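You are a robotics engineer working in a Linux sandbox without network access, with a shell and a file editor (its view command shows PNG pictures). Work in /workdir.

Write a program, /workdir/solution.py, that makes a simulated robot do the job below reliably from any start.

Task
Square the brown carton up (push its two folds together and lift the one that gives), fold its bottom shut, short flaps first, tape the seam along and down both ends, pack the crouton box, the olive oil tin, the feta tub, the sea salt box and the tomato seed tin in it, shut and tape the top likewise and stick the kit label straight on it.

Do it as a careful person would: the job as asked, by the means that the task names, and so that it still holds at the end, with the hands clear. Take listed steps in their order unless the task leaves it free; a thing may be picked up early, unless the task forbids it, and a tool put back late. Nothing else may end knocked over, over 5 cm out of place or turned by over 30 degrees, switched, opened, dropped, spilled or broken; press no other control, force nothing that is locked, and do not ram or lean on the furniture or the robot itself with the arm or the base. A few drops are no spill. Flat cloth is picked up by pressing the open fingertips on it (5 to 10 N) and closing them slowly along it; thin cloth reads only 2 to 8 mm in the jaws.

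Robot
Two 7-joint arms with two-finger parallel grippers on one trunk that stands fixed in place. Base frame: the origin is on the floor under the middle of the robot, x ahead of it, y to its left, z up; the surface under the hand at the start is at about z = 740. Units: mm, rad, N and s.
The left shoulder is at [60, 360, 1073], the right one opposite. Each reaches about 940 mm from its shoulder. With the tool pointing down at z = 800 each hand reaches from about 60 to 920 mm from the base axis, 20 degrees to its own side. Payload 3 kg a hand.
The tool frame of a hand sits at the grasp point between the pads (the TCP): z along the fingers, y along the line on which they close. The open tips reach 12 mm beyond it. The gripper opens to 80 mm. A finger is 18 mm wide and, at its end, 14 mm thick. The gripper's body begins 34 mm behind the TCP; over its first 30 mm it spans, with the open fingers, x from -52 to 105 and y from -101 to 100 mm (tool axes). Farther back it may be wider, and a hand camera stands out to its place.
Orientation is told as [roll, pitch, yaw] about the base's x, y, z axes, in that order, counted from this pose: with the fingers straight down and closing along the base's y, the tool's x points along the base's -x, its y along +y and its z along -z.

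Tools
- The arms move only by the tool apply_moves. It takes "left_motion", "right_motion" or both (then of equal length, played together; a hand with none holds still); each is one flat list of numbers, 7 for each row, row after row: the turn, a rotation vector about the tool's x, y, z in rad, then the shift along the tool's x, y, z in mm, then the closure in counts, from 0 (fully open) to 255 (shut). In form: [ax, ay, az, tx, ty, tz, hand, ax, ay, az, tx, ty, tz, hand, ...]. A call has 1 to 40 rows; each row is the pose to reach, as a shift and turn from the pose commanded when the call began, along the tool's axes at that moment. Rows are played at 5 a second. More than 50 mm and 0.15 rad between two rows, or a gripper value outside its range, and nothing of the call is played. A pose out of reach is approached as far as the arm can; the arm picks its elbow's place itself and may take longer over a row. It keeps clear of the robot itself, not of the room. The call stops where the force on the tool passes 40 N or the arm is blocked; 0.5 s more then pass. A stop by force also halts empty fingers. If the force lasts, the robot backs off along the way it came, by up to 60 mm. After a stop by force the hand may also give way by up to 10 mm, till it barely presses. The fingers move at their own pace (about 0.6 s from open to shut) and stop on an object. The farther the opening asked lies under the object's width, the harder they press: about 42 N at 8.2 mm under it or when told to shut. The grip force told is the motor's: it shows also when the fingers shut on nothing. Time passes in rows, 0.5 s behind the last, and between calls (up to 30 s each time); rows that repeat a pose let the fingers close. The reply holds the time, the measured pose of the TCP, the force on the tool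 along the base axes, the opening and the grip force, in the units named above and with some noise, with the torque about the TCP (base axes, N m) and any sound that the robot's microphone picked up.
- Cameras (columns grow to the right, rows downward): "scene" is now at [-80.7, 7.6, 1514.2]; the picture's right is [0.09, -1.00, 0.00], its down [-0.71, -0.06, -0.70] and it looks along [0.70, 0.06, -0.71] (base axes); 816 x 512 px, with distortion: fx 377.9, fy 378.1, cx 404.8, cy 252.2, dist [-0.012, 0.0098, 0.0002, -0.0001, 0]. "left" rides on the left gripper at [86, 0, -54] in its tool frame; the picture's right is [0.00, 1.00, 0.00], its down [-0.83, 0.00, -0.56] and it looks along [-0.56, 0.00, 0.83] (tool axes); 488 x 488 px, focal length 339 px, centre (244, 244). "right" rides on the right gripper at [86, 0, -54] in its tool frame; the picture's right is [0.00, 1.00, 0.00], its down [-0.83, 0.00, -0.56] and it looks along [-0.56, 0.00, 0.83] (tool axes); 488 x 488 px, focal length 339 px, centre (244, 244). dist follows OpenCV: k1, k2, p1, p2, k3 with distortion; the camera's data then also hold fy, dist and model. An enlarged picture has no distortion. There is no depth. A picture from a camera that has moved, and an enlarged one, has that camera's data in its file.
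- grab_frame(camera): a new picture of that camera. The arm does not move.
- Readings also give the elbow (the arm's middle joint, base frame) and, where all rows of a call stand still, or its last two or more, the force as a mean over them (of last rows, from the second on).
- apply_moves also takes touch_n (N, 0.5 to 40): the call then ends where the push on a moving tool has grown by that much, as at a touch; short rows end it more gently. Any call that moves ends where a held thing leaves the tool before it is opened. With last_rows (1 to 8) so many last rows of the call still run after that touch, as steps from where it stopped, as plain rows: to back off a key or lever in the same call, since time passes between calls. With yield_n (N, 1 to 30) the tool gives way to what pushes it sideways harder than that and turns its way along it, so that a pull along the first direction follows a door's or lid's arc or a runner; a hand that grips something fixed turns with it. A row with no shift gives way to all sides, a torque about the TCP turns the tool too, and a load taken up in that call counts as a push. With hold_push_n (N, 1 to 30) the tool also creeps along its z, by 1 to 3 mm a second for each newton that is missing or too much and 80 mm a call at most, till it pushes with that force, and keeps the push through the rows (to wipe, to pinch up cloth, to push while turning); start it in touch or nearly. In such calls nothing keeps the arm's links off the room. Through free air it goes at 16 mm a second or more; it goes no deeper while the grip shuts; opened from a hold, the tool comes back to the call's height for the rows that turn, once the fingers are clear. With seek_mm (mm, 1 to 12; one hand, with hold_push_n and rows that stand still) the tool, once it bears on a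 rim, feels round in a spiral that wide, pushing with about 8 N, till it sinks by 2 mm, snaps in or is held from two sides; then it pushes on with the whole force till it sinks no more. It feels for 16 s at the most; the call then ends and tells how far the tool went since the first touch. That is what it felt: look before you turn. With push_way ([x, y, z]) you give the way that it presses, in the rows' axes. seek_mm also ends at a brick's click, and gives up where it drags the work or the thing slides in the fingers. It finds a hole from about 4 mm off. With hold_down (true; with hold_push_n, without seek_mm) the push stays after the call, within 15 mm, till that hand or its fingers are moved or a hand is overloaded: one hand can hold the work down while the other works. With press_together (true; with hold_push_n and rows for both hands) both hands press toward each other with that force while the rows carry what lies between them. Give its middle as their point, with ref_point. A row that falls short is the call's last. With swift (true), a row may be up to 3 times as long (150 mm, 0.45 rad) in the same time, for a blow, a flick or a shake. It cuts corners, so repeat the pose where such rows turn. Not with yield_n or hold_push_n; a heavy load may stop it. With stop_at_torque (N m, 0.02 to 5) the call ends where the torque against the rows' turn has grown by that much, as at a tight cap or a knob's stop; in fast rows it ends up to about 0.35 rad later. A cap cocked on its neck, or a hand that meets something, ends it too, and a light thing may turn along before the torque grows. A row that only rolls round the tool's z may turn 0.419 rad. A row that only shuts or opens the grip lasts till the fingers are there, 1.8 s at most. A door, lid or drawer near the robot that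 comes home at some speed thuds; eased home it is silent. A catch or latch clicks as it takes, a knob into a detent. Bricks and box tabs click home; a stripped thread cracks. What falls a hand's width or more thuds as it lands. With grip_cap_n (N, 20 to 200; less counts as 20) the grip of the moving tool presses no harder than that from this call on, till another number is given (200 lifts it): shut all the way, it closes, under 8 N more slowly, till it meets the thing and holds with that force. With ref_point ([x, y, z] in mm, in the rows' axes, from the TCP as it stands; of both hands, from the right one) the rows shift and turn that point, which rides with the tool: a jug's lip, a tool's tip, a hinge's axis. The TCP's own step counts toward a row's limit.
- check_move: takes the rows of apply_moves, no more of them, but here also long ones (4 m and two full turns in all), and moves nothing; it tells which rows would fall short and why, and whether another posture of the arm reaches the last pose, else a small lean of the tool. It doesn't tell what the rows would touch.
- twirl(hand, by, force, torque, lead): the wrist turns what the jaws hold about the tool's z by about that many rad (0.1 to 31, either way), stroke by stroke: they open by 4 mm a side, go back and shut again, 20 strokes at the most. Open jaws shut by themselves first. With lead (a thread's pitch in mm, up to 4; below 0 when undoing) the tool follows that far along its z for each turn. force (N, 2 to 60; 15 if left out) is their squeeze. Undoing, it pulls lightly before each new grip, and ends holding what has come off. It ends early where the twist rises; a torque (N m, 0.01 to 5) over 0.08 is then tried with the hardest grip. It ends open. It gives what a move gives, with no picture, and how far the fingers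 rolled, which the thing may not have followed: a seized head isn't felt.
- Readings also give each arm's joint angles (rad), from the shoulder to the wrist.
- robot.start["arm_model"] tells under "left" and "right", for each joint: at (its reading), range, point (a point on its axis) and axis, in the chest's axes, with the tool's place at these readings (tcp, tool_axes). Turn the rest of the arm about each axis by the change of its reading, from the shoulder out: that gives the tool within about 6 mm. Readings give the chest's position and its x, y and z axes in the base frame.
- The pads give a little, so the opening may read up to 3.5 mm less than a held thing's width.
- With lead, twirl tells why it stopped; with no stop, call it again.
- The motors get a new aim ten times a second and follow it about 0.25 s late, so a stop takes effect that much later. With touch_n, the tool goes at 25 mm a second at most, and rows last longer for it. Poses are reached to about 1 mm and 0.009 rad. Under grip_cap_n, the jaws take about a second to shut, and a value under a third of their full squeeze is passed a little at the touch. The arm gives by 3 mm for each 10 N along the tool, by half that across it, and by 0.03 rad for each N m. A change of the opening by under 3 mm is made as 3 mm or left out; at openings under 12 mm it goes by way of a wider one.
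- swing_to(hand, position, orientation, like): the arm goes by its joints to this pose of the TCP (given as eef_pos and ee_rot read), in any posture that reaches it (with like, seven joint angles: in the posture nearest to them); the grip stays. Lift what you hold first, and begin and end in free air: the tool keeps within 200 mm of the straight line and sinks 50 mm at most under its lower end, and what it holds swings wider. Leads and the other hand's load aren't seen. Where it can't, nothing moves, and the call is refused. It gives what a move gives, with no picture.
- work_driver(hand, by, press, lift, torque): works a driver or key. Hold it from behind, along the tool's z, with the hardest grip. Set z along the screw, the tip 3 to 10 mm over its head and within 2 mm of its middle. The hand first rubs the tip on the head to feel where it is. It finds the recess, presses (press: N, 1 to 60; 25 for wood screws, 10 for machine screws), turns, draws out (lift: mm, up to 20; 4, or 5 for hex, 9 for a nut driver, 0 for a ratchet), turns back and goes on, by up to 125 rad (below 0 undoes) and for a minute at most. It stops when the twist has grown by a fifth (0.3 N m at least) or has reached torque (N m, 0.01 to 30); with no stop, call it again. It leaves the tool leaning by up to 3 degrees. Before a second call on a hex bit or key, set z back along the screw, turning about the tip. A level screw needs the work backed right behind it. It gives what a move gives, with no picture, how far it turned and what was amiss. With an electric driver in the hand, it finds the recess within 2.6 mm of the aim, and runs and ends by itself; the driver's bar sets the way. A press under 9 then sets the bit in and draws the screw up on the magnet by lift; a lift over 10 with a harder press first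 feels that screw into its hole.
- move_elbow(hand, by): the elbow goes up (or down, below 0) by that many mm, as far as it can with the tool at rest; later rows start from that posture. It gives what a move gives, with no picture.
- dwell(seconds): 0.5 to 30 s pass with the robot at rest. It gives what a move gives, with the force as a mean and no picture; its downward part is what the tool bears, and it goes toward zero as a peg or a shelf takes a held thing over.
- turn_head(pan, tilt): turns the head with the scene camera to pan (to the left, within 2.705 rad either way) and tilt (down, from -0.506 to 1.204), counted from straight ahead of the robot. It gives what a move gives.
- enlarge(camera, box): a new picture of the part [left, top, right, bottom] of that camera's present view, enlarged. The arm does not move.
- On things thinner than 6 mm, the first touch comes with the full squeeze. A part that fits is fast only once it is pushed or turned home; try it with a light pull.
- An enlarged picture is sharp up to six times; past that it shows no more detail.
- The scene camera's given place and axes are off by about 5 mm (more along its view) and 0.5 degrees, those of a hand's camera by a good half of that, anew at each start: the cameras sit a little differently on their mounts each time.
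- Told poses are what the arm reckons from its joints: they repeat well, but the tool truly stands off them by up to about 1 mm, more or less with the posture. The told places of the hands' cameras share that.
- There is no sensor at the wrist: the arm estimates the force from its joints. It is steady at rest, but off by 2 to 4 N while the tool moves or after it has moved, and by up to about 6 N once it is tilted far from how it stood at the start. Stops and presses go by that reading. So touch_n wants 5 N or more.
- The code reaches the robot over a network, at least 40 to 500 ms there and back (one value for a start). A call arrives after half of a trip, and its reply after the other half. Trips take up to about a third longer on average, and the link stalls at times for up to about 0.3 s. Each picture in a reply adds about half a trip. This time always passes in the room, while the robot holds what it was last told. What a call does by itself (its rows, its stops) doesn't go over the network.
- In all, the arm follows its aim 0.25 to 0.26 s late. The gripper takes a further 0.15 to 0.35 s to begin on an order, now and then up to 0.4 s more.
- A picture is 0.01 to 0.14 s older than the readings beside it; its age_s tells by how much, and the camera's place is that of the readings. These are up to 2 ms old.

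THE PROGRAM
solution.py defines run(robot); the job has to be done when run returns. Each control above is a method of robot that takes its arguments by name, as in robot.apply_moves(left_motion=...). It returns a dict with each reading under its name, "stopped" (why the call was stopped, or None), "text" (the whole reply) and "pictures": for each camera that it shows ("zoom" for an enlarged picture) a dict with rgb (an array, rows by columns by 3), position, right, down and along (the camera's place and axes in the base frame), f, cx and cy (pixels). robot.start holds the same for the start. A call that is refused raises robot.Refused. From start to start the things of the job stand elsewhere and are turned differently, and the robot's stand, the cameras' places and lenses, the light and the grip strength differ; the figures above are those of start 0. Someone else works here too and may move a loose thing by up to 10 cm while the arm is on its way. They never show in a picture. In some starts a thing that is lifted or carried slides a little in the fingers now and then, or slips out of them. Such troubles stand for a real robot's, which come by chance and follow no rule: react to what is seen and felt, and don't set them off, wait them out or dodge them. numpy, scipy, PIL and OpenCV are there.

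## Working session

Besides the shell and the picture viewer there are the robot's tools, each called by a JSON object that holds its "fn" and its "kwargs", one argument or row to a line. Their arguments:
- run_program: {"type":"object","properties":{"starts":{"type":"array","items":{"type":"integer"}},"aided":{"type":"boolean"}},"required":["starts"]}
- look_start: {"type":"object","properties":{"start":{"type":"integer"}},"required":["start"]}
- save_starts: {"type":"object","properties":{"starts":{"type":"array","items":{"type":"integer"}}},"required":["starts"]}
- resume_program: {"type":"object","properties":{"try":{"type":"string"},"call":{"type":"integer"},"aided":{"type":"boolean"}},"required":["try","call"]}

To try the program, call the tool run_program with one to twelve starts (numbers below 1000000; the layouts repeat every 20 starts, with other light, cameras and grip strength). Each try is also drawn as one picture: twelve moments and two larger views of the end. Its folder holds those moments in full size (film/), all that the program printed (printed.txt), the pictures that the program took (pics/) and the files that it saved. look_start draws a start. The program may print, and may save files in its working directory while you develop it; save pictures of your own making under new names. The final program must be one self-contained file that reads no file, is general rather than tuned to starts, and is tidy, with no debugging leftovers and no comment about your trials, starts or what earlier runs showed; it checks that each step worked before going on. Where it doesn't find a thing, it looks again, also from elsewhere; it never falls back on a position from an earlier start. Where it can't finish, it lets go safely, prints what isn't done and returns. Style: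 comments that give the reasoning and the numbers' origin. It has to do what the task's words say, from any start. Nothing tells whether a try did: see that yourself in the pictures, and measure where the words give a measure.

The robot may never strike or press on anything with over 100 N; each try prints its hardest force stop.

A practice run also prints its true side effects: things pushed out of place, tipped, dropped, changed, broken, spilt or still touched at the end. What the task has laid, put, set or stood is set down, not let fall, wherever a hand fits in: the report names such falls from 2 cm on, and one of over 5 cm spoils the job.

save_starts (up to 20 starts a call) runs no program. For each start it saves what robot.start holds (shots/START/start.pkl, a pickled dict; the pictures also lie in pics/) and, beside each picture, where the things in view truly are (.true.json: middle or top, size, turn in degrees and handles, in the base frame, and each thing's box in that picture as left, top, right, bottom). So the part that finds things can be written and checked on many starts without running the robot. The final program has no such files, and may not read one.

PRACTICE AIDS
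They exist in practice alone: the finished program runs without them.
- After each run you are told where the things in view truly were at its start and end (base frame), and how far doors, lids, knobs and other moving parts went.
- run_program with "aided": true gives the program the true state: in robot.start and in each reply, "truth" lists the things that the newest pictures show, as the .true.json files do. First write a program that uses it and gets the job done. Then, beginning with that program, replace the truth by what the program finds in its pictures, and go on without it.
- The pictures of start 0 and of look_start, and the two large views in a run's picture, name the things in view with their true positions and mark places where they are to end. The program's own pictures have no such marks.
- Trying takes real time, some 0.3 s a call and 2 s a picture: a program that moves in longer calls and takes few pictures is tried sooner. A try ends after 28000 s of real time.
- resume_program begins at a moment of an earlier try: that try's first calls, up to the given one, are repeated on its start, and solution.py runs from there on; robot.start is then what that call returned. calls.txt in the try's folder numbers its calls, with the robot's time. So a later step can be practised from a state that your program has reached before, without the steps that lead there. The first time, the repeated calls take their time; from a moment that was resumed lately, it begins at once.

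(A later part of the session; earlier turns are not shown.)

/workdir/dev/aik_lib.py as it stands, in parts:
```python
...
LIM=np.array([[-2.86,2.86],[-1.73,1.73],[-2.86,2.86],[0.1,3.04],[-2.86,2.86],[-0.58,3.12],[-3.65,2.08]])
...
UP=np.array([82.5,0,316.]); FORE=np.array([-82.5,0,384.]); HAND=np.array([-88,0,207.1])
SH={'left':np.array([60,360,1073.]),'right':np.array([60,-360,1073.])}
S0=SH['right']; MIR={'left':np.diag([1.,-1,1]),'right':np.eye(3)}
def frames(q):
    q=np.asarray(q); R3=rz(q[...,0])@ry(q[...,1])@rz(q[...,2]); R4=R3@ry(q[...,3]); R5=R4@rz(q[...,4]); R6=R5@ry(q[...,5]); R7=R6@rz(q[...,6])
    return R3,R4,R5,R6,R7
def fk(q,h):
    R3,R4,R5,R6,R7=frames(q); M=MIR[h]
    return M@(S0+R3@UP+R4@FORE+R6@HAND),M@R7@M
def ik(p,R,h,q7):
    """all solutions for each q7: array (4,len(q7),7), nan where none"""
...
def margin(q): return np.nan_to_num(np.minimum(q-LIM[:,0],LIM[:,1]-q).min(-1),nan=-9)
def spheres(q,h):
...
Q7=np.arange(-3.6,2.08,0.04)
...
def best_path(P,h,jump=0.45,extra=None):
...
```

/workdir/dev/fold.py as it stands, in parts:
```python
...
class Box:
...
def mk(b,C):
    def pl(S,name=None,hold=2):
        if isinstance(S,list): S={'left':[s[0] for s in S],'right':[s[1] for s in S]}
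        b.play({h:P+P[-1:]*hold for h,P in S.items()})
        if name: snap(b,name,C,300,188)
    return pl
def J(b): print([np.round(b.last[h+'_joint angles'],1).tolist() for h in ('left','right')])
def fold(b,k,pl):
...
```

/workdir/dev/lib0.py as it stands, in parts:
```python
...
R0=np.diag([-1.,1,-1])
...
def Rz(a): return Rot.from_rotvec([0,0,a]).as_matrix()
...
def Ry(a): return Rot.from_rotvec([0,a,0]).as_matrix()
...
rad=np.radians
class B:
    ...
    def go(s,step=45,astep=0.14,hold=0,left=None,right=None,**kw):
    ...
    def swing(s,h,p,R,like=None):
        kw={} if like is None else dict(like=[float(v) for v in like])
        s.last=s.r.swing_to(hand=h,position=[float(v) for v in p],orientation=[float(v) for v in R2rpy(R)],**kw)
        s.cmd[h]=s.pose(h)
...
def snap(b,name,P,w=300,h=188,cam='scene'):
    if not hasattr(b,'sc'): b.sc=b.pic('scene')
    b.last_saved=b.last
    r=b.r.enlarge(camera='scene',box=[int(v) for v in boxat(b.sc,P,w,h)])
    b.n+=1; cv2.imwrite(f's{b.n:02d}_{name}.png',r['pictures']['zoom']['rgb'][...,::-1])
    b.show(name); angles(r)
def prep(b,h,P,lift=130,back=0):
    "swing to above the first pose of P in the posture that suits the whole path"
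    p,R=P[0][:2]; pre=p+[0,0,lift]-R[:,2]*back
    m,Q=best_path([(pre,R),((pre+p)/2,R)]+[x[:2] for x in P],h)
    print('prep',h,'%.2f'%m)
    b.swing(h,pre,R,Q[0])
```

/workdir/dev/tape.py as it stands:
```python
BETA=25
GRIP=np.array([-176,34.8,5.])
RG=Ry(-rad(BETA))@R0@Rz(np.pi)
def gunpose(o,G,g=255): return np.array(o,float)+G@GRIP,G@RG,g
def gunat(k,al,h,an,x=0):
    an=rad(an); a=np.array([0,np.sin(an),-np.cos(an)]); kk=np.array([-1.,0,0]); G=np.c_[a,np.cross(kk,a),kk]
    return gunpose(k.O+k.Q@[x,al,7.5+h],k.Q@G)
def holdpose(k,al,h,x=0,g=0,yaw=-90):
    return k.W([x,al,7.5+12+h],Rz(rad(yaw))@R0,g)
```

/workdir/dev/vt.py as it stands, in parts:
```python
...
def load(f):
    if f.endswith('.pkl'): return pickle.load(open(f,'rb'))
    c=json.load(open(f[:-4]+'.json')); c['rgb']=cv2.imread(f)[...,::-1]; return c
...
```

```bash
cd /workdir; tail -5 runs/034_start4/calls.txt | cut -c1-300; cat dev/aik_lib.py
```

```text
69 121.2 s apply_moves
70 121.3 s enlarge
71 123.1 s apply_moves
72 125.8 s apply_moves
73 128.2 s apply_moves
import numpy as np
from scipy.spatial.transform import Rotation as Rot
# zero configuration in the base frame axes, shoulder at origin
LIM=np.array([[-2.86,2.86],[-1.73,1.73],[-2.86,2.86],[0.1,3.04],[-2.86,2.86],[-0.58,3.12],[-3.65,2.08]])
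def rz(a):
    c,s=np.cos(a),np.sin(a); o=np.zeros(np.shape(a)+(3,3)); o[...,0,0]=c;o[...,1,1]=c;o[...,0,1]=-s;o[...,1,0]=s;o[...,2,2]=1; return o
def ry(a):
    c,s=np.cos(a),np.sin(a); o=np.zeros(np.shape(a)+(3,3)); o[...,0,0]=c;o[...,2,2]=c;o[...,0,2]=s;o[...,2,0]=-s;o[...,1,1]=1; return o
UP=np.array([82.5,0,316.]); FORE=np.array([-82.5,0,384.]); HAND=np.array([-88,0,207.1])
SH={'left':np.array([60,360,1073.]),'right':np.array([60,-360,1073.])}
S0=SH['right']; MIR={'left':np.diag([1.,-1,1]),'right':np.eye(3)}
def frames(q):
    q=np.asarray(q); R3=rz(q[...,0])@ry(q[...,1])@rz(q[...,2]); R4=R3@ry(q[...,3]); R5=R4@rz(q[...,4]); R6=R5@ry(q[...,5]); R7=R6@rz(q[...,6])
    return R3,R4,R5,R6,R7
def fk(q,h):
    R3,R4,R5,R6,R7=frames(q); M=MIR[h]
    return M@(S0+R3@UP+R4@FORE+R6@HAND),M@R7@M
def ik(p,R,h,q7):
    """all solutions for each q7: array (4,len(q7),7), nan where none"""
    M=MIR[h]; R6=M@R@M@rz(-q7); w=M@p-S0-R6@HAND; d2=(w*w).sum(-1)
    lu,lf=np.linalg.norm(UP),np.linalg.norm(FORE)
    with np.errstate(invalid='ignore'):
        q4=np.arccos((d2-lu*lu-lf*lf)/(2*lu*lf))+np.arctan2(UP[0],UP[2])-np.arctan2(FORE[0],FORE[2])
        u=FORE+np.einsum('nji,j->ni',ry(q4),UP); v=np.einsum('nji,nj->ni',R6,w); out=[]
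        for sg in (1,-1):
            mx=sg*np.sqrt(u[:,0]**2-v[:,1]**2)
            q5=np.arctan2(0,u[:,0])-np.arctan2(v[:,1],mx)
            q6=np.arctan2(mx,u[:,2])-np.arctan2(v[:,0],v[:,2])
            R3=R6@ry(-q6)@rz(-q5)@ry(-q4)
            for s2 in (1,-1):
                q2=s2*np.arccos(np.clip(R3[:,2,2],-1,1)); q1=np.arctan2(s2*R3[:,1,2],s2*R3[:,0,2]); q3=np.arctan2(s2*R3[:,2,1],-s2*R3[:,2,0])
                q=np.stack([q1,q2,q3,q4,q5,q6,q7],-1); mid=LIM.mean(1); out.append((q-mid+np.pi)%(2*np.pi)-np.pi+mid)
    return np.array(out)
def margin(q): return np.nan_to_num(np.minimum(q-LIM[:,0],LIM[:,1]-q).min(-1),nan=-9)
def spheres(q,h):
    R3,R4,R5,R6,R7=frames(q); S=S0; E=S+R3@UP; W=E+R4@FORE; o=[]
    sd=1
    for t in (120,190,250): o.append((S+R3@np.array([0,0,t]),62))
    for t in (-55,55): o.append((E+R3@np.array([0,t,0]),58))
    for t in (290,230): o.append((W+R5@np.array([0,0,-t]),60))
    for y,t,r in ((35,170,52),(80,120,42),(80,70,42),(40,0,54),(76,0,54)): o.append((W+R5@np.array([0,sd*y,-t]),r))
    o.append((W,50))
    for t in (-30,3,35,70): o.append((W+R6@np.array([-88,0,t]),48))
    return np.stack([a for a,r in o],-2)@MIR[h],np.array([r for a,r in o])
Q7=np.arange(-3.6,2.08,0.04)
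def cands(p,R,h,extra=None):
    q=ik(p,R,h,Q7).reshape(-1,7); m=margin(q); k=m>0; q,m=q[k],m[k]
    if len(q):
        C,r=spheres(q,h)
        clr=np.minimum((C[...,2]-r-800).min(-1),(np.hypot(C[...,0]+110,C[...,1])-r-90).min(-1))
        clr=np.minimum(clr,(np.hypot(*(C[:,10:,:2]-SH[h][:2]).transpose(2,0,1))-r[10:]-70+np.maximum(0,C[:,10:,2]-1130)).min(-1))
        if extra: clr=np.minimum(clr,extra(C,r))
        m=np.minimum(m,clr/100)
    return q,m
def best_path(P,h,jump=0.45,extra=None):
    q,m=cands(*P[0],h,extra); hist=[(q,None)]
    for p,R in P[1:]:
        q2,m2=cands(p,R,h,extra)
        if not len(q) or not len(q2): return -1,None
        D=np.abs(q2[:,None]-q[None]).max(-1); S=np.where(D<jump,m[None]-D*1e-3,-2); j=S.argmax(1)
        m=np.minimum(m2,S.max(1))+m2*1e-3; q=q2; hist.append((q,j))
    i=m.argmax(); Q=[]
    for q,j in hist[::-1]:
        Q.append(q[i]); i=j[i] if j is not None else 0
    return m.max(),np.array(Q[::-1])
```

View /workdir/runs/034_start4/film.png

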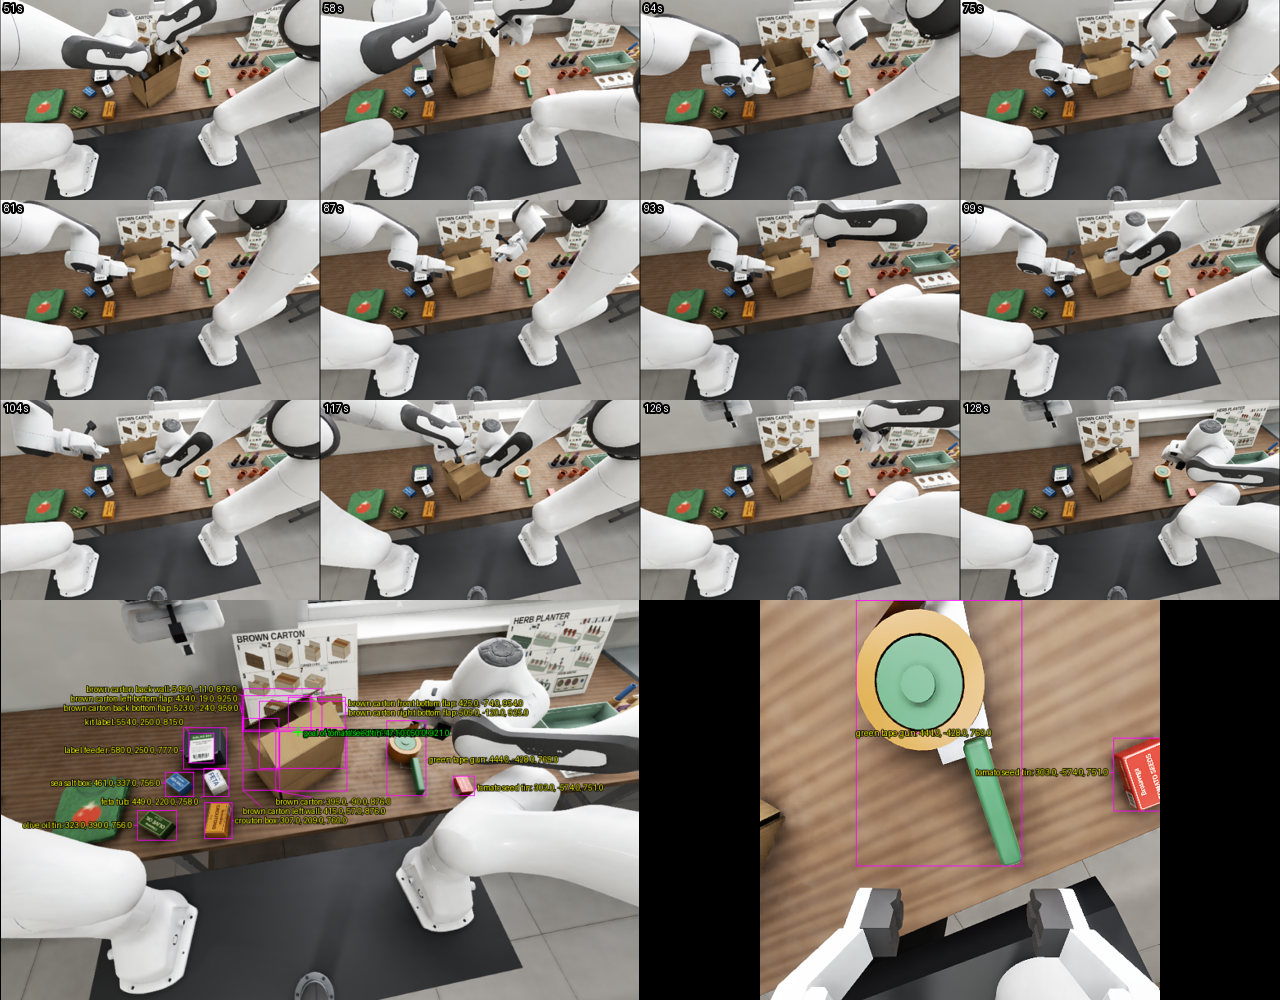

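```bash
cd /workdir; cat > dev/e22.py <<'E'
def run(robot):
    b=B(robot); b.g={'left':255,'right':255}
    k=Box((471,-50),28,922.5); pl=mk(b,[471,-50,930])
    G0=Rz(rad(-11)); O=np.array([444,-428,769.])+G0@[141.5,-48.7,0]
    p,R,_=gunpose(O,G0)
    b.go(left=(b.cmd['left'][0]+[0,150,100],None),right=(b.cmd['right'][0]+[0,-100,100],None,100))
    prep(b,'right',[(p+[0,0,z],R) for z in (120,80,40,0)],lift=130); J(b)
    b.go(right=(p-R[:,2]*40,R,100)); b.go(right=(p,R,110),step=10,hold=2)
    b.go(right=(None,None,255),hold=3); snap(b,'grip',O+[-120,30,0],150,94)
    b.go(right=(p+[0,0,30],),step=8); b.go(right=(p+[50,0,300],),hold=2); snap(b,'up',p+[100,0,300],300,188)
    P=[gunat(k,-200,-40,20),gunat(k,-136,-50,20),gunat(k,-136,12,20)]+[gunat(k,al,12,an) for al,an in ((-100,15),(-50,10),(0,0),(50,-10),(100,-20),(124,-35),(130,-45))]+[gunat(k,136,h,-55) for h in (0,-30,-60)]
    top=gunat(k,-280,60,20)
    m,Q=best_path([top[:2],gunat(k,-240,10,20)[:2]]+[x[:2] for x in P],'right',jump=0.6); print(m,np.round(Q[[0,3,-1]],1))
    b.swing('right',top[0],top[1],Q[0]); J(b)
    b.go(left=holdpose(k,80,130)); b.go(left=holdpose(k,80,55))
    pl({'left':[holdpose(k,80,h) for h in (45,35,25,18,12,8,4,0,-2,-4)]},'held'); J(b)
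    b.go(right=gunat(k,-190,-50,20),hold=2); snap(b,'pre',[500,-120,930],300,188)
E
cat dev/lib0.py dev/aik_lib.py dev/fold.py dev/tape.py dev/e22.py > solution.py
```

```text
(no output)
```

{"fn": "resume_program", "kwargs": {
  "try": "runs/033_start4",
  "call": 70,
  "aided": true
}}

```text
start 4: the program crashed; ended at 124 s after 2 calls; force stops 0; side effects: none; picture: runs/035_start4/film.png
truly, at the start (base frame, mm): crouton box middle [308.0, 208.0, 760.0], turned 171.0 degrees; brown carton inside top [374.0, 5.0, 828.0], turned -90.0 degrees; olive oil tin middle [323.0, 390.0, 756.0], turned 52.0 degrees; feta tub middle [449.0, 220.0, 758.0], turned -157.0 degrees; sea salt box middle [461.0, 337.0, 756.0], turned -136.0 degrees; tomato seed tin middle [303.0, -574.0, 751.0], turned -4.0 degrees; kit label middle [554.0, 250.0, 815.0], turned -90.0 degrees; leaflet middle [793.0, -110.0, 873.0], turned -90.0 degrees; brown carton back top flap middle [513.0, -165.0, 752.0], turned to 0.0 degrees (shut 90.0, open 0.0); label feeder middle [580.0, 250.0, 777.0], turned -90.0 degrees; brown carton back wall middle [419.0, -165.0, 752.0], turned to 178.0 degrees (shut 90.0, open 0.0); brown carton front top flap middle [513.0, 5.0, 742.0], turned to 0.0 degrees (shut 90.0, open 0.0); brown carton left top flap middle [509.0, 40.0, 749.0], turned to 0.0 degrees (shut 90.0, open 0.0); brown carton left wall middle [419.0, 40.0, 749.0], turned to 2.0 degrees (shut 90.0, open 0.0); green tape gun middle [448.0, -406.0, 769.0], turned 2.0 degrees; brown carton back bottom flap middle [325.0, -165.0, 752.0], turned to 0.0 degrees (shut 90.0, open 0.0)
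truly, at the end (base frame, mm): brown carton middle [395.0, -90.0, 876.0], turned -62.0 degrees; crouton box middle [307.0, 209.0, 760.0], turned 171.0 degrees; olive oil tin middle [323.0, 390.0, 756.0], turned 52.0 degrees; feta tub middle [449.0, 220.0, 758.0], turned -157.0 degrees; sea salt box middle [461.0, 337.0, 756.0], turned -136.0 degrees; tomato seed tin middle [303.0, -574.0, 751.0], turned -4.0 degrees; kit label middle [554.0, 250.0, 815.0], turned -90.0 degrees; brown carton front bottom flap middle [425.0, -74.0, 954.0], turned to 52.3 degrees (shut 90.0, open 0.0); brown carton back bottom flap middle [523.0, -24.0, 959.0], turned to 42.8 degrees (shut 90.0, open 0.0); brown carton right bottom flap middle [509.0, -120.0, 925.0], turned to 87.4 degrees (shut 90.0, open 0.0); brown carton left bottom flap middle [434.0, 19.0, 925.0], turned to 88.0 degrees (shut 90.0, open 0.0); brown carton right wall middle [529.0, -158.0, 876.0], turned to 89.3 degrees (shut 90.0, open 0.0); brown carton back wall middle [549.0, -11.0, 876.0], turned to 90.7 degrees (shut 90.0, open 0.0); brown carton left wall middle [415.0, 57.0, 876.0], turned to 89.3 degrees (shut 90.0, open 0.0); label feeder middle [580.0, 250.0, 777.0], turned -90.0 degrees; brown carton front top flap middle [395.0, -90.0, 783.0], turned to 0.1 degrees (shut 90.0, open 0.0)
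truly, parts that move: brown carton back top flap turns from 90 (shut) to 0 (open) degrees: 0 at the start, 0 to 0 on the way, 0 at the end; brown carton back wall turns from 90 (shut) to 0 (open) degrees: 178 at the start, 90.7 to 178 on the way, 90.7 at the end; brown carton front top flap turns from 90 (shut) to 0 (open) degrees: 0 at the start, 0 to 0.1 on the way, 0.1 at the end; brown carton left top flap turns from 90 (shut) to 0 (open) degrees: 0 at the start, 0 to 0 on the way, 0 at the end; brown carton left wall turns from 90 (shut) to 0 (open) degrees: 2 at the start, 2 to 89.3 on the way, 89.3 at the end; brown carton back bottom flap turns from 90 (shut) to 0 (open) degrees: 0 at the start, 0 to 42.8 on the way, 42.8 at the end; brown carton front bottom flap turns from 90 (shut) to 0 (open) degrees: 52.3 at the start, 52.3 to 52.3 on the way, 52.3 at the end; brown carton right bottom flap turns from 90 (shut) to 0 (open) degrees: 87.4 at the start, 87.4 to 87.4 on the way, 87.4 at the end
prep right 0.08
Traceback (most recent call last):
  File "solution.py", line 269, in run
    prep(b,'right',[(p+[0,0,z],R) for z in (120,80,40,0)],lift=130); J(b)
    ~~~~^^^^^^^^^^^^^^^^^^^^^^^^^^^^^^^^^^^^^^^^^^^^^^^^^^^^^^^^^^^
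  File "solution.py", line 126, in prep
    b.swing(h,pre,R,Q[0])
    ~~~~~~~^^^^^^^^^^^^^^
  File "solution.py", line 71, in swing
    s.last=s.r.swing_to(hand=h,position=[float(v) for v in p],orientation=[float(v) for v in R2rpy(R)],**kw)
           ~~~~~~~~~~~~^^^^^^^^^^^^^^^^^^^^^^^^^^^^^^^^^^^^^^^^^^^^^^^^^^^^^^^^^^^^^^^^^^^^^^^^^^^^^^^^^^^^^
Refused: it found no way there; nothing moved
```

```bash
cd /workdir; cat > /tmp/g1.py <<'E'
import json,glob
exec(open('dev/lib0.py').read()); exec(open('dev/aik_lib.py').read()); exec(open('dev/fold.py').read()); exec(open('dev/tape.py').read())
def things(s):
    D={}
    for f in glob.glob(f'shots/{s}/pics/*.true.json'):
        T=json.load(open(f)); T=T.get('things',T) if isinstance(T,dict) else T
        for t in T: D[t['name']]=t
    return D
for s in range(20):
    D=things(s); g=D['green tape gun']; c=g.get('centre') or g.get('middle')
    G0=Rz(rad(g['yaw'])); O=np.array(c)+G0@[141.5,-48.7,0]
    out=[]
    for flip in (1,0):
      for be in (0,10,15,20,25):
        R=G0@Ry(-rad(be))@R0@Rz(np.pi*flip); p=O+G0@GRIP
        m,Q=best_path([(p+[0,0,z],R) for z in (150,120,80,40,0)],'right'); out.append('%5.2f'%m)
      out.append('|')
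    print(s,np.round(p[:2]),g['yaw'],*out)
E
python /tmp/g1.py
```

```text
Traceback (most recent call last):
  File "/tmp/g1.py", line 10, in <module>
    D=things(s); g=D['green tape gun']; c=g.get('centre') or g.get('middle')
                   ~^^^^^^^^^^^^^^^^^^
KeyError: 'green tape gun'
```

```bash
cd /workdir; python - <<'E'
import json,glob
for s in range(20):
    D={}
    for f in glob.glob(f'shots/{s}/pics/*.true.json'):
        T=json.load(open(f)); T=T.get('things',T) if isinstance(T,dict) else T
        for t in T: D[t['name']]=t
    print(s,[ (n,t.get('centre'),t.get('yaw')) for n,t in D.items() if 'gun' in n], [n for n in D if 'carton' not in n and n not in('crouton box','olive oil tin','feta tub','sea salt box','tomato seed tin','kit label','label feeder','leaflet') and 'gun' not in n])
E
```

```text
0 [] ['folded green t-shirt']
1 [] []
2 [] []
3 [] []
4 [('green tape gun', [448.0, -406.0, 769.0], 2.0)] []
5 [] []
6 [('green tape gun', [564.0, -299.0, 769.0], -20.0)] ['folded green t-shirt']
7 [('green tape gun', [562.0, -214.0, 769.0], -11.0)] []
8 [] ['folded green t-shirt']
9 [('green tape gun', [537.0, -224.0, 769.0], 23.0)] []
10 [] ['folded green t-shirt']
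11 [] ['folded green t-shirt']
12 [('green tape gun', [648.0, -356.0, 769.0], 2.0)] []
13 [] []
14 [('green tape gun', [493.0, -307.0, 769.0], -10.0)] []
15 [] ['folded green t-shirt']
16 [('green tape gun', [576.0, -362.0, 769.0], -1.0)] []
17 [] []
18 [('green tape gun', [583.0, -273.0, 769.0], 3.0)] []
19 [] []
```

```bash
cd /workdir; cat > /tmp/g1.py <<'E'
import json,glob
exec(open('dev/lib0.py').read()); exec(open('dev/aik_lib.py').read()); exec(open('dev/fold.py').read()); exec(open('dev/tape.py').read())
def things(s):
    D={}
    for f in glob.glob(f'shots/{s}/pics/*.true.json'):
        T=json.load(open(f)); T=T.get('things',T) if isinstance(T,dict) else T
        for t in T: D[t['name']]=t
    return D
for s in range(20):
    D=things(s); c=D['brown carton']; a=rad(c['yaw']+90); m=np.array(c['centre'][:2])+Rz(a)[:2,:2]@[0,-85]
    print(s,np.round(m),c['yaw']+90,end=' ; ')
print()
for c,yaw in (((400,-400),0),((448,-406),2),((400,-500),-20),((400,-300),20),((400,-300),-20),((493,-307),-10),((537,-224),23),((564,-299),-20),((648,-356),2),((750,-550),0)):
    G0=Rz(rad(yaw)); O=np.array([*c,769])+G0@[141.5,-48.7,0]
    out=[]
    for flip in (1,0):
      for be in (0,10,15,20,25):
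        R=G0@Ry(-rad(be))@R0@Rz(np.pi*flip); p=O+G0@GRIP
        m,Q=best_path([(p+[0,0,z],R) for z in (150,120,80,40,0)],'right'); out.append('%5.2f'%m)
      out.append('|')
    print(c,yaw,*out)
E
python /tmp/g1.py
```

```text
0 [601. -10.] -6.0 ; 1 [526.  52.] 11.0 ; Traceback (most recent call last):
  File "/tmp/g1.py", line 10, in <module>
    D=things(s); c=D['brown carton']; a=rad(c['yaw']+90); m=np.array(c['centre'][:2])+Rz(a)[:2,:2]@[0,-85]
                   ~^^^^^^^^^^^^^^^^
KeyError: 'brown carton'
```

```bash
cd /workdir; sed -i "s/D=things(s); c=D\['brown carton'\];/D=things(s); c=D.get('brown carton')\n    if c is None: print(s,'?',end=' ; '); continue\n   /" /tmp/g1.py; python /tmp/g1.py
```

```text
0 [601. -10.] -6.0 ; 1 [526.  52.] 11.0 ; 2 ? ; 3 [500. -17.] 18.0 ; 4 ? ; 5 [451.  74.] 7.0 ; 6 [460. -11.] 14.0 ; 7 [496.  41.] 25.0 ; 8 ? ; 9 [554.  71.] 17.0 ; 10 [ 741. -239.] 0.0 ; 11 [419.  20.] 0.0 ; 12 [619. -30.] 0.0 ; 13 [469. -80.] 0.0 ; 14 ? ; 15 [564. -45.] 23.0 ; 16 [610. -66.] 4.0 ; 17 [501. -72.] 1.0 ; 18 [629.  -1.] 5.0 ; 19 [519. 120.] 0.0 ; 
(400, -400) 0  0.16  0.06  0.14  0.23  0.18 |  0.16  0.06  0.14  0.23  0.18 |
(448, -406) 2  0.31  0.22  0.17  0.20  0.31 |  0.31  0.21  0.17  0.19  0.31 |
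(400, -500) -20  0.24  0.14  0.09  0.23  0.01 |  0.23  0.13  0.09  0.23  0.02 |
(400, -300) 20  0.18  0.07  0.14  0.22  0.25 |  0.16  0.07  0.14  0.22  0.25 |
(400, -300) -20  0.15  0.07  0.11  0.17  0.19 |  0.16  0.07  0.11  0.11  0.05 |
(493, -307) -10  0.43  0.33  0.30  0.25  0.27 |  0.43  0.34  0.29  0.26  0.27 |
(537, -224) 23  0.62  0.53  0.48  0.44  0.42 |  0.63  0.53  0.49  0.45  0.42 |
(564, -299) -20  0.63  0.56  0.52  0.49  0.46 |  0.63  0.57  0.50  0.46  0.43 |
(648, -356) 2  0.63  0.61  0.58  0.55  0.50 |  0.63  0.61  0.58  0.55  0.50 |
(750, -550) 0  0.63  0.61  0.58  0.55  0.50 |  0.63  0.61  0.58  0.55  0.50 |
```

```bash
cd /workdir; cat > /tmp/g2.py <<'E'
exec(open('dev/lib0.py').read()); exec(open('dev/aik_lib.py').read()); exec(open('dev/fold.py').read()); exec(open('dev/tape.py').read())
import itertools
def path(k):
    return [gunat(k,-170,-50,15),gunat(k,-136,-50,15),gunat(k,-136,-20,15),gunat(k,-136,12,15)]+[gunat(k,al,12,an) for al,an in ((-100,12),(-50,8),(0,0),(50,-10),(100,-20),(124,-35),(130,-45))]+[gunat(k,136,h,-55) for h in (0,-30,-60)]
for be in (0,10):
  for flip in (1,0):
    RG=Ry(-rad(be))@R0@Rz(np.pi*flip)
    print('beta',be,'flip',flip)
    for c in ((471,-50),(480,50),(560,-50),(560,50),(620,0)):
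        out=[]
        for psi in (0,15,30,45,60,75,90):
            ms=[best_path([x[:2] for x in path(Box(c,psi,z))],'right',jump=0.6)[0] for z in (922.5,835.5)]
            out.append('%5.2f/%5.2f'%tuple(ms))
        print(c,*out)
E
python /tmp/g2.py
```

```text
beta 0 flip 1
(471, -50) -2.00/-2.00 -1.00/-1.00 -1.00/-1.00 -1.00/-1.00 -1.00/-1.00 -2.00/-2.00  0.02/-2.00
(480, 50) -2.00/-2.00 -1.00/-2.00 -1.00/-1.00 -1.00/-1.00 -1.00/-1.00 -1.00/-2.00  0.05/-2.00
(560, -50) -1.00/-2.00 -1.00/-1.00 -1.00/-1.00 -1.00/-1.00 -1.00/-2.00  0.08/-2.00  0.13/ 0.04
(560, 50) -2.00/-2.00 -1.00/-1.00 -1.00/-1.00 -1.00/-1.00 -1.00/-1.00 -2.00/-2.00  0.18/ 0.06
(620, 0) -2.00/-2.00 -1.00/-1.00 -1.00/-1.00 -1.00/-1.00 -1.00/-2.00  0.13/ 0.02 -1.00/-1.00
beta 0 flip 0
(471, -50)  0.05/ 0.05 -1.00/-1.00 -1.00/-1.00 -1.00/-1.00 -1.00/-1.00  0.01/ 0.14  0.03/ 0.06
(480, 50)  0.20/ 0.20 -1.00/ 0.04 -1.00/-1.00 -1.00/-1.00 -1.00/-1.00 -1.00/ 0.06  0.26/ 0.30
(560, -50) -1.00/ 0.11 -1.00/-1.00 -1.00/-1.00 -1.00/-1.00 -1.00/ 0.00  0.24/ 0.31  0.15/ 0.15
(560, 50)  0.29/ 0.38 -1.00/-1.00 -1.00/-1.00 -1.00/-1.00 -1.00/-1.00  0.11/ 0.22  0.42/ 0.42
(620, 0)  0.08/ 0.19 -1.00/-1.00 -1.00/-1.00 -1.00/-1.00 -1.00/ 0.01  0.37/ 0.44 -1.00/-1.00
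beta 10 flip 1
(471, -50) -1.00/-2.00 -1.00/-1.00  0.09/-1.00  0.19/-1.00  0.14/-1.00 -1.00/-1.00  0.00/-2.00
(480, 50)  0.04/-2.00 -1.00/-1.00 -1.01/-1.00  0.15/-1.00  0.14/-1.00 -1.00/-1.00  0.05/-2.00
(560, -50) -1.00/-1.00 -0.68/-1.00  0.12/-1.00  0.15/-1.00 -1.00/-1.00 -2.00/-2.00  0.08/-2.00
(560, 50)  0.01/-2.00 -1.00/-1.00  0.04/-1.00  0.15/-1.00  0.05/-1.00 -1.00/-1.00  0.17/ 0.06
(620, 0) -2.00/-1.00 -1.00/-1.00  0.12/-1.00  0.13/-1.00 -1.00/-1.00  0.03/-2.00 -1.00/-1.00
beta 10 flip 0
(471, -50) -1.00/ 0.01 -1.00/-1.00  0.09/-1.00  0.19/-1.00  0.11/-1.00 -1.00/-1.00 -2.00/ 0.00
(480, 50)  0.15/ 0.23 -1.00/-1.00 -1.00/-1.00  0.16/-1.00  0.14/-1.00 -1.00/-1.00  0.15/ 0.19
(560, -50) -1.00/-1.00 -0.68/-1.00  0.12/-1.00  0.15/-1.00 -1.00/-1.00  0.06/ 0.12  0.18/ 0.19
(560, 50)  0.23/ 0.19 -1.00/-1.00  0.03/-1.00  0.15/-1.00  0.05/-1.00 -1.00/-1.00  0.34/ 0.37
(620, 0)  0.05/-1.00 -1.00/-1.00  0.12/-1.00  0.13/-1.00 -1.00/-1.00  0.11/ 0.14 -1.00/-1.00
```

```bash
cd /workdir; cat > /tmp/g3.py <<'E'
exec(open('dev/lib0.py').read()); exec(open('dev/aik_lib.py').read()); exec(open('dev/fold.py').read()); exec(open('dev/tape.py').read())
G0=Rz(rad(-11)); O=np.array([444,-428,769.])+G0@[141.5,-48.7,0]
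p,R,_=gunpose(O,G0); print(p)
for z in (0,80,200):
    q=ik(p+[0,0,z],R,'right',Q7)
    for br in range(4):
        Qb=q[br]; m=margin(Qb); idx=np.where(m>0)[0]
        for i in idx[::8]:
            C,r=spheres(Qb[i][None],'right')
            print(z,br,np.round(Qb[i],2),'%.2f'%m[i],'elbow',np.round(C[0,3:5].mean(0)))
E
python /tmp/g3.py
```

```text
[ 407.48161714 -435.06170751  774.        ]
0 0 [-2.31  1.68  1.01  2.87 -2.47  1.24 -2.28] 0.05 elbow [ -95. -636.  994.]
0 0 [-2.06  1.28  1.11  2.82 -2.36  0.94 -1.96] 0.22 elbow [ -23. -671. 1130.]
0 0 [-1.83  0.91  1.1   2.76 -2.35  0.65 -1.64] 0.28 elbow [  60. -642. 1238.]
0 0 [-1.59  0.64  0.99  2.71 -2.44  0.44 -1.32] 0.33 elbow [ 125. -586. 1299.]
0 0 [-1.31  0.47  0.82  2.66 -2.58  0.31 -1.  ] 0.28 elbow [ 168. -532. 1329.]
0 0 [-0.99  0.37  0.6   2.62 -2.75  0.24 -0.68] 0.11 elbow [ 197. -485. 1342.]
0 0 [ 0.43  0.34 -0.49  2.62  2.78  0.23  0.56] 0.08 elbow [ 236. -322. 1346.]
0 0 [ 0.78  0.43 -0.75  2.65  2.6   0.3   0.88] 0.26 elbow [ 232. -269. 1335.]
0 0 [ 1.09  0.58 -0.96  2.7   2.46  0.42  1.2 ] 0.34 elbow [ 219. -202. 1311.]
0 0 [ 1.35  0.83 -1.09  2.75  2.36  0.62  1.52] 0.29 elbow [ 188. -123. 1258.]
0 0 [ 1.58  1.19 -1.13  2.81  2.35  0.89  1.84] 0.23 elbow [ 131.  -53. 1157.]
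0 1 [ 0.84 -1.68 -2.13  2.87 -2.47  1.24 -2.28] 0.05 elbow [ -95. -636.  994.]
0 1 [ 1.08 -1.28 -2.03  2.82 -2.36  0.94 -1.96] 0.22 elbow [ -23. -671. 1130.]
0 1 [ 1.31 -0.91 -2.04  2.76 -2.35  0.65 -1.64] 0.28 elbow [  60. -642. 1238.]
0 1 [ 1.55 -0.64 -2.15  2.71 -2.44  0.44 -1.32] 0.33 elbow [ 125. -586. 1299.]
0 1 [ 1.83 -0.47 -2.32  2.66 -2.58  0.31 -1.  ] 0.28 elbow [ 168. -532. 1329.]
0 1 [ 2.15 -0.37 -2.55  2.62 -2.75  0.24 -0.68] 0.11 elbow [ 197. -485. 1342.]
0 1 [-2.71 -0.34  2.65  2.62  2.78  0.23  0.56] 0.08 elbow [ 236. -322. 1346.]
0 1 [-2.36 -0.43  2.39  2.65  2.6   0.3   0.88] 0.26 elbow [ 232. -269. 1335.]
0 1 [-2.05 -0.58  2.18  2.7   2.46  0.42  1.2 ] 0.34 elbow [ 219. -202. 1311.]
0 1 [-1.79 -0.83  2.05  2.75  2.36  0.62  1.52] 0.29 elbow [ 188. -123. 1258.]
0 1 [-1.56 -1.19  2.01  2.81  2.35  0.89  1.84] 0.23 elbow [ 131.  -53. 1157.]
80 0 [-2.33  1.68  1.3   2.97 -2.18  1.34 -2.28] 0.05 elbow [ -98. -640. 1018.]
80 0 [-2.18  1.    1.45  2.9  -2.02  0.76 -1.96] 0.14 elbow [ -28. -630. 1234.]
80 0 [-2.06  0.5   1.47  2.83 -2.05  0.32 -1.64] 0.21 elbow [  58. -538. 1347.]
80 0 [-1.92  0.26  1.4   2.76 -2.22  0.12 -1.32] 0.28 elbow [ 104. -477. 1375.]
80 0 [-1.7   0.15  1.25  2.7  -2.44  0.03 -1.  ] 0.34 elbow [ 128. -443. 1381.]
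80 0 [-1.38  0.1   1.    2.65 -2.67 -0.01 -0.68] 0.19 elbow [ 143. -421. 1383.]
80 0 [ 0.38  0.06 -0.5   2.63  2.82 -0.02  0.4 ] 0.04 elbow [ 159. -362. 1384.]
80 0 [ 0.96  0.09 -1.    2.67  2.59  0.    0.72] 0.27 elbow [ 158. -341. 1384.]
80 0 [ 1.33  0.15 -1.3   2.72  2.37  0.06  1.04] 0.32 elbow [ 154. -311. 1382.]
80 0 [ 1.54  0.29 -1.45  2.78  2.16  0.17  1.36] 0.26 elbow [ 145. -262. 1373.]
80 0 [ 1.67  0.6  -1.49  2.85  2.02  0.43  1.68] 0.19 elbow [ 124. -169. 1330.]
80 0 [ 1.78  1.2  -1.43  2.92  2.05  0.95  2.  ] 0.08 elbow [  77.  -51. 1177.]
80 1 [ 0.81 -1.68 -1.84  2.97 -2.18  1.34 -2.28] 0.05 elbow [ -98. -640. 1018.]
80 1 [ 0.96 -1.   -1.69  2.9  -2.02  0.76 -1.96] 0.14 elbow [ -28. -630. 1234.]
80 1 [ 1.08 -0.5  -1.67  2.83 -2.05  0.32 -1.64] 0.21 elbow [  58. -538. 1347.]
80 1 [ 1.23 -0.26 -1.74  2.76 -2.22  0.12 -1.32] 0.28 elbow [ 104. -477. 1375.]
80 1 [ 1.45 -0.15 -1.9   2.7  -2.44  0.03 -1.  ] 0.34 elbow [ 128. -443. 1381.]
80 1 [ 1.76 -0.1  -2.14  2.65 -2.67 -0.01 -0.68] 0.19 elbow [ 143. -421. 1383.]
80 1 [-2.76 -0.06  2.64  2.63  2.82 -0.02  0.4 ] 0.04 elbow [ 159. -362. 1384.]
80 1 [-2.18 -0.09  2.14  2.67  2.59  0.    0.72] 0.27 elbow [ 158. -341. 1384.]
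80 1 [-1.81 -0.15  1.84  2.72  2.37  0.06  1.04] 0.32 elbow [ 154. -311. 1382.]
80 1 [-1.6  -0.29  1.69  2.78  2.16  0.17  1.36] 0.26 elbow [ 145. -262. 1373.]
80 1 [-1.47 -0.6   1.65  2.85  2.02  0.43  1.68] 0.19 elbow [ 124. -169. 1330.]
80 1 [-1.36 -1.2   1.71  2.92  2.05  0.95  2.  ] 0.08 elbow [  77.  -51. 1177.]
80 2 [ 0.99  0.19 -1.36  3.04 -0.59 -0.45 -2.68] 0.00 elbow [ 170. -340. 1380.]
80 2 [ 1.02  0.36 -1.44  2.98 -0.9  -0.55 -2.36] 0.03 elbow [ 194. -299. 1364.]
80 3 [-2.15 -0.19  1.78  3.04 -0.59 -0.45 -2.68] 0.00 elbow [ 170. -340. 1380.]
80 3 [-2.13 -0.36  1.7   2.98 -0.9  -0.55 -2.36] 0.03 elbow [ 194. -299. 1364.]
200 0 [ 1.74  0.46 -2.28  2.67 -2.12 -0.57 -1.16] 0.01 elbow [ 106. -260. 1380.]
200 0 [ 2.06  0.32 -2.52  2.61 -2.43 -0.45 -0.84] 0.13 elbow [  86. -305. 1394.]
200 0 [ 2.39  0.26 -2.76  2.57 -2.72 -0.41 -0.52] 0.10 elbow [  77. -333. 1398.]
200 0 [-2.66  0.28  2.62  2.58  2.64 -0.42  0.56] 0.16 elbow [  61. -406. 1396.]
200 0 [-2.37  0.37  2.41  2.63  2.35 -0.48  0.88] 0.10 elbow [  58. -439. 1390.]
200 1 [-1.4  -0.46  0.86  2.67 -2.12 -0.57 -1.16] 0.01 elbow [ 106. -260. 1380.]
200 1 [-1.08 -0.32  0.63  2.61 -2.43 -0.45 -0.84] 0.13 elbow [  86. -305. 1394.]
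200 1 [-0.75 -0.26  0.39  2.57 -2.72 -0.41 -0.52] 0.14 elbow [  77. -333. 1398.]
200 1 [ 0.36 -0.26 -0.44  2.57  2.74 -0.41  0.44] 0.12 elbow [  63. -396. 1398.]
200 1 [ 0.67 -0.33 -0.65  2.61  2.46 -0.45  0.76] 0.13 elbow [  59. -424. 1393.]
200 1 [ 0.96 -0.46 -0.86  2.67  2.15 -0.55  1.08] 0.03 elbow [  58. -471. 1380.]
200 2 [-2.85  0.7   2.38  3.01 -1.04  0.41 -2.48] 0.01 elbow [ -76. -460. 1353.]
200 3 [ 0.11 -0.63 -0.55  3.04 -0.8   0.31 -2.64] 0.00 elbow [ -64. -417. 1369.]
200 3 [ 0.55 -0.92 -1.04  2.97 -1.31  0.68 -2.32] 0.07 elbow [ -96. -539. 1297.]
```

```bash
cd /workdir; cat > /tmp/g2.py <<'E'
exec(open('dev/lib0.py').read()); exec(open('dev/aik_lib.py').read()); exec(open('dev/fold.py').read()); exec(open('dev/tape.py').read())
def path(k):
    return [gunat(k,-170,-50,15),gunat(k,-136,-50,15),gunat(k,-136,-20,15),gunat(k,-136,12,15)]+[gunat(k,al,12,an) for al,an in ((-100,12),(-50,8),(0,0),(50,-10),(100,-20),(124,-35),(130,-45))]+[gunat(k,136,h,-55) for h in (0,-30,-60)]
for be,flip,c,psi in ((0,0,(480,50),0),(0,0,(560,50),0),(0,0,(480,50),90),(0,0,(560,0),80),(25,1,(471,-50),28),(25,0,(471,-50),28),(25,1,(560,0),15),(25,1,(560,0),30)):
    RG=Ry(-rad(be))@R0@Rz(np.pi*flip)
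    for z in (922.5,835.5):
        m,Q=best_path([x[:2] for x in path(Box(c,psi,z))],'right',jump=0.6)
        print(be,flip,c,psi,z,'%.2f'%m,*([np.round(Q[i],1) for i in (0,6,-1)] if m>0 else []))
E
python /tmp/g2.py
```

```text
0 0 (480, 50) 0 922.5 0.20 [-0.5 -0.7  1.1  2.8 -2.4  0.7  0.4] [ 0.4 -0.1  0.6  2.4 -2.   1.1 -0.7] [ 1.2  0.8  0.1  1.4 -1.8  1.4 -1.8]
0 0 (480, 50) 0 835.5 0.20 [-0.9 -0.5  1.6  2.8 -2.4  1.   0.4] [ 0.1  0.1  1.   2.5 -2.1  1.4 -0.6] [ 1.1  1.   0.2  1.4 -1.9  1.4 -1.8]
0 0 (560, 50) 0 922.5 0.29 [-0.8 -0.5  1.3  2.6 -2.6  0.8  0.4] [ 0.7  0.   0.1  2.3 -2.1  1.1 -0.7] [ 1.2  0.9 -0.1  1.2 -1.8  1.2 -1.9]
0 0 (560, 50) 0 835.5 0.38 [ 1.9  0.6 -1.3  2.6 -2.5  0.9  0.6] [ 1.8  0.3 -0.9  2.3 -2.1  1.  -0.4] [ 1.2  1.1 -0.   1.2 -1.8  1.2 -1.8]
0 0 (480, 50) 90 922.5 0.26 [-0.2  0.9  0.8  1.5  1.3  0.9  1.2] [-0.9  0.7  1.6  2.2  1.5  0.6  0.7] [-0.9  1.2  1.6  2.8  2.5  0.4 -1.7]
0 0 (480, 50) 90 835.5 0.30 [-0.2  1.   0.7  1.4  1.3  1.   1.1] [-0.8  1.1  1.5  2.2  1.4  0.4  0.5] [-0.8  1.4  1.2  2.7  2.2  0.5 -1.8]
0 0 (560, 0) 80 922.5 0.32 [-0.3  1.   0.8  1.4  1.2  0.9  1.2] [-0.9  0.9  1.6  2.1  1.5  0.5  0.7] [-0.9  1.   1.6  2.7  2.5  0.6 -1.5]
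0 0 (560, 0) 80 835.5 0.38 [-0.2  1.1  0.7  1.3  1.3  1.   1.1] [-0.9  1.1  1.5  2.2  1.4  0.4  0.5] [-0.8  1.3  1.3  2.6  2.3  0.5 -1.8]
25 1 (471, -50) 28 922.5 0.43 [-1.6  1.2  1.5  2.4 -2.3  0.2  1.3] [-1.5  0.9  2.   2.6 -2.2  0.6  1.6] [ 0.2  0.7  1.3  2.2 -2.1  1.7  1.3]
25 1 (471, -50) 28 835.5 0.26 [-1.5  1.4  1.3  2.4 -2.6  0.3  1.3] [-1.3  1.1  1.7  2.7 -2.5  0.8  1.7] [ 0.3  0.8  1.1  2.2 -2.2  1.7  1.4]
25 0 (471, -50) 28 922.5 0.49 [-1.6  1.2  1.5  2.4 -2.3  0.2 -1.8] [-1.7  0.6  2.3  2.5 -2.3  0.4 -1.2] [ 0.2  0.7  1.3  2.2 -2.   1.7 -1.8]
25 0 (471, -50) 28 835.5 0.25 [-1.6  1.4  1.3  2.4 -2.5  0.3 -1.9] [-1.3  1.   1.8  2.7 -2.5  0.8 -1.4] [ 0.5  0.7  0.9  2.2 -2.1  1.6 -1.7]
25 1 (560, 0) 15 922.5 0.38 [-1.5  1.3  1.6  2.4 -2.5  0.6  1.5] [-0.9  1.2  1.8  2.4 -2.3  1.2  1.5] [ 0.6  0.8  0.7  1.6 -1.9  1.5  1.2]
25 1 (560, 0) 15 835.5 0.13 [-1.4  1.6  1.4  2.4 -2.7  0.6  1.5] [-0.9  1.2  1.6  2.4 -2.5  1.2  1.7] [ 0.8  0.9  0.6  1.6 -1.9  1.5  1.3]
25 1 (560, 0) 30 922.5 0.54 [-1.2  1.1  1.4  2.1 -2.3  0.1  1.4] [-1.   1.   1.7  2.3 -2.2  0.7  1.4] [ 0.4  0.6  1.   2.  -2.1  1.4  1.2]
25 1 (560, 0) 30 835.5 0.30 [-1.2  1.4  1.3  2.  -2.5  0.2  1.4] [-1.   1.   1.6  2.3 -2.5  0.7  1.6] [ 0.5  0.8  0.8  2.  -2.2  1.4  1.4]
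```

```bash
cd /workdir; cat > dev/plan.py <<'E'
HANDS=np.array([[0,0,-5,22],[0,40,-15,25],[0,-40,-15,25],[0,72,-70,45],[0,-72,-70,45],[0,0,-70,50],[89,0,-63,28]],float)
def balls(q,h,load=None):
    C,r=spheres(q,h); R3,R4,R5,R6,R7=frames(q); M=MIR[h]
    p=(S0+R3@UP+R4@FORE+R6@HAND)@M; R=M@R7@M
    S=HANDS if load is None else np.r_[HANDS,load]
    H=p[...,None,:]+np.einsum('...ij,kj->...ki',R,S[:,:3])
    return np.concatenate([C,H],-2),np.r_[r,S[:,3]]
def clearance(q,h,boxes,other,load=None):
    C,r=balls(q,h,load); x,y,z=C[...,0],C[...,1],C[...,2]
    d=np.minimum(z-r-800+np.where(np.arange(len(r))>=17,45,0),np.hypot(x+110,y)-r-90).min(-1)
    far=slice(10,None)
    d=np.minimum(d,(np.hypot(x[...,far]-SH[h][0],y[...,far]-SH[h][1])-r[far]-75+np.maximum(0,z[...,far]-1130)).min(-1))
    d=np.minimum(d,(np.linalg.norm(C[...,17:,None,:]-C[...,None,:7,:],axis=-1)-r[17:,None]-r[None,:7]).min((-1,-2)))
    for c,Q,half in boxes:
        e=np.abs((C-c)@Q)-half
        d=np.minimum(d,(np.linalg.norm(np.maximum(e,0),axis=-1)+np.minimum(e.max(-1),0)-r).min(-1))
    Co,ro=other
    d=np.minimum(d,(np.linalg.norm(C[...,:,None,:]-Co,axis=-1)-r[:,None]-ro).min((-1,-2)))
    return d
def route(q0,q1,clear,need=30,seed=0):
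    rng=np.random.default_rng(seed)
    c0,c1=clear(q0[None])[0],clear(q1[None])[0]
    def free(a,b):
        n=int(np.abs(b-a).max()/0.05)+2; Q=np.linspace(a,b,n)
        lim=np.minimum(need,np.minimum(c0-3+40*np.abs(Q-q0).max(1),c1-3+40*np.abs(Q-q1).max(1)))
        return (clear(Q)>=lim).all()
    if free(q0,q1): return [q0,q1]
    T=[([q0],[-1]),([q1],[-1])]
    for it in range(3000):
        A,Bt=T[it%2],T[1-it%2]
        s=np.clip(q0+(q1-q0)*rng.random()+rng.normal(0,0.9,7),LIM[:,0]+0.1,LIM[:,1]-0.1)
        i=np.linalg.norm(np.array(A[0])-s,axis=1).argmin(); a=A[0][i]; s=a+(s-a)*min(1,0.8/np.linalg.norm(s-a))
        if not free(a,s): continue
        A[0].append(s); A[1].append(i)
        j=np.linalg.norm(np.array(Bt[0])-s,axis=1).argmin()
        if free(s,Bt[0][j]):
            def up(t,i):
                o=[]
                while i>=0: o.append(t[0][i]); i=t[1][i]
                return o
            P=up(A,len(A[0])-1)[::-1]+up(Bt,j)
            if it%2: P=P[::-1]
            out=[P[0]]; i=0
            while i<len(P)-1:
                i=next(j for j in range(len(P)-1,i,-1) if j==i+1 or free(P[i],P[j])); out.append(P[i])
            return out
def jq(b,h): return np.array(b.last[h+'_joint angles'])
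def jmove(b,h,q1,boxes,load=None,end=None):
    o='left' if h=='right' else 'right'; oth=balls(jq(b,o),o)
    P=route(jq(b,h),q1,lambda Q:clearance(Q,h,boxes,oth,load))
    W=[]
    for a,c in zip(P,P[1:]):
        n=int(np.ceil(np.abs(c-a).max()/0.9)); W+=list(np.linspace(a,c,n+1)[1:])
    t0=b.last['time']; err=[]
    for i,q in enumerate(W):
        p,R=end if (end and i==len(W)-1) else fk(q,h)
        b.swing(h,p,R,q); err.append(np.abs(jq(b,h)-q).max())
    print('jmove',h,len(P),len(W),'t %.1f'%(b.last['time']-t0),np.round(err,2))
E
cat > dev/e22.py <<'E'
GUNB=np.array([[0,0,0,35],[-105,60,0,62],[-50,25,0,45],[-220,35,0,25],[-275,35,0,25]],float)
def gunload(): return np.c_[(GUNB[:,:3]-GRIP)@RG,GUNB[:,3]]
def run(robot):
    b=B(robot); b.g={'left':255,'right':255}
    k=Box((471,-50),28,922.5); pl=mk(b,[471,-50,930])
    boxes=[(np.array([471,-50,870.]),k.Q,np.array([90,125,125])),(np.array([790,-110,870.]),np.eye(3),np.array([100,215,140]))]
    G0=Rz(rad(-11)); O=np.array([444,-428,769.])+G0@[141.5,-48.7,0]
    p,R,_=gunpose(O,G0)
    b.go(left=(b.cmd['left'][0]+[0,200,100],None),right=(b.cmd['right'][0]+[0,-100,100],None,100))
    m,Q=best_path([(p+[0,0,z],R) for z in (100,70,40,0)],'right',extra=lambda C,r:np.where(C[:,3:5,1].mean(1)<-400,99,-9)); print(m,np.round(Q[0],1))
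    jmove(b,'right',Q[0],boxes,end=(p+[0,0,100],R))
    b.go(right=(p-R[:,2]*40,R,100)); b.go(right=(p,R,110),step=10,hold=2)
    b.go(right=(None,None,255),hold=3); snap(b,'grip',O+[-120,30,0],150,94)
    b.go(right=(p+[0,0,30],),step=8); b.go(right=(p+[30,0,120],),hold=2); J(b)
    P=[gunat(k,-200,-40,20),gunat(k,-136,-50,20),gunat(k,-136,12,20)]+[gunat(k,al,12,an) for al,an in ((-100,15),(-50,10),(0,0),(50,-10),(100,-20),(124,-35),(130,-45))]+[gunat(k,136,h,-55) for h in (0,-30,-60)]
    m,Q=best_path([x[:2] for x in P],'right',jump=0.6); print(m,np.round(Q[[0,3,-1]],1))
    jmove(b,'right',Q[0],boxes,gunload(),end=P[0][:2]); J(b)
    b.go(left=holdpose(k,80,130)); b.go(left=holdpose(k,80,55))
    pl({'left':[holdpose(k,80,h) for h in (45,35,25,18,12,8,4,0,-2,-4)]},'held'); J(b)
    b.go(right=gunat(k,-170,-50,20),hold=2); snap(b,'pre',[500,-120,930],300,188)
E
cat dev/lib0.py dev/aik_lib.py dev/plan.py dev/fold.py dev/tape.py dev/e22.py > solution.py
```

```text
(no output)
```

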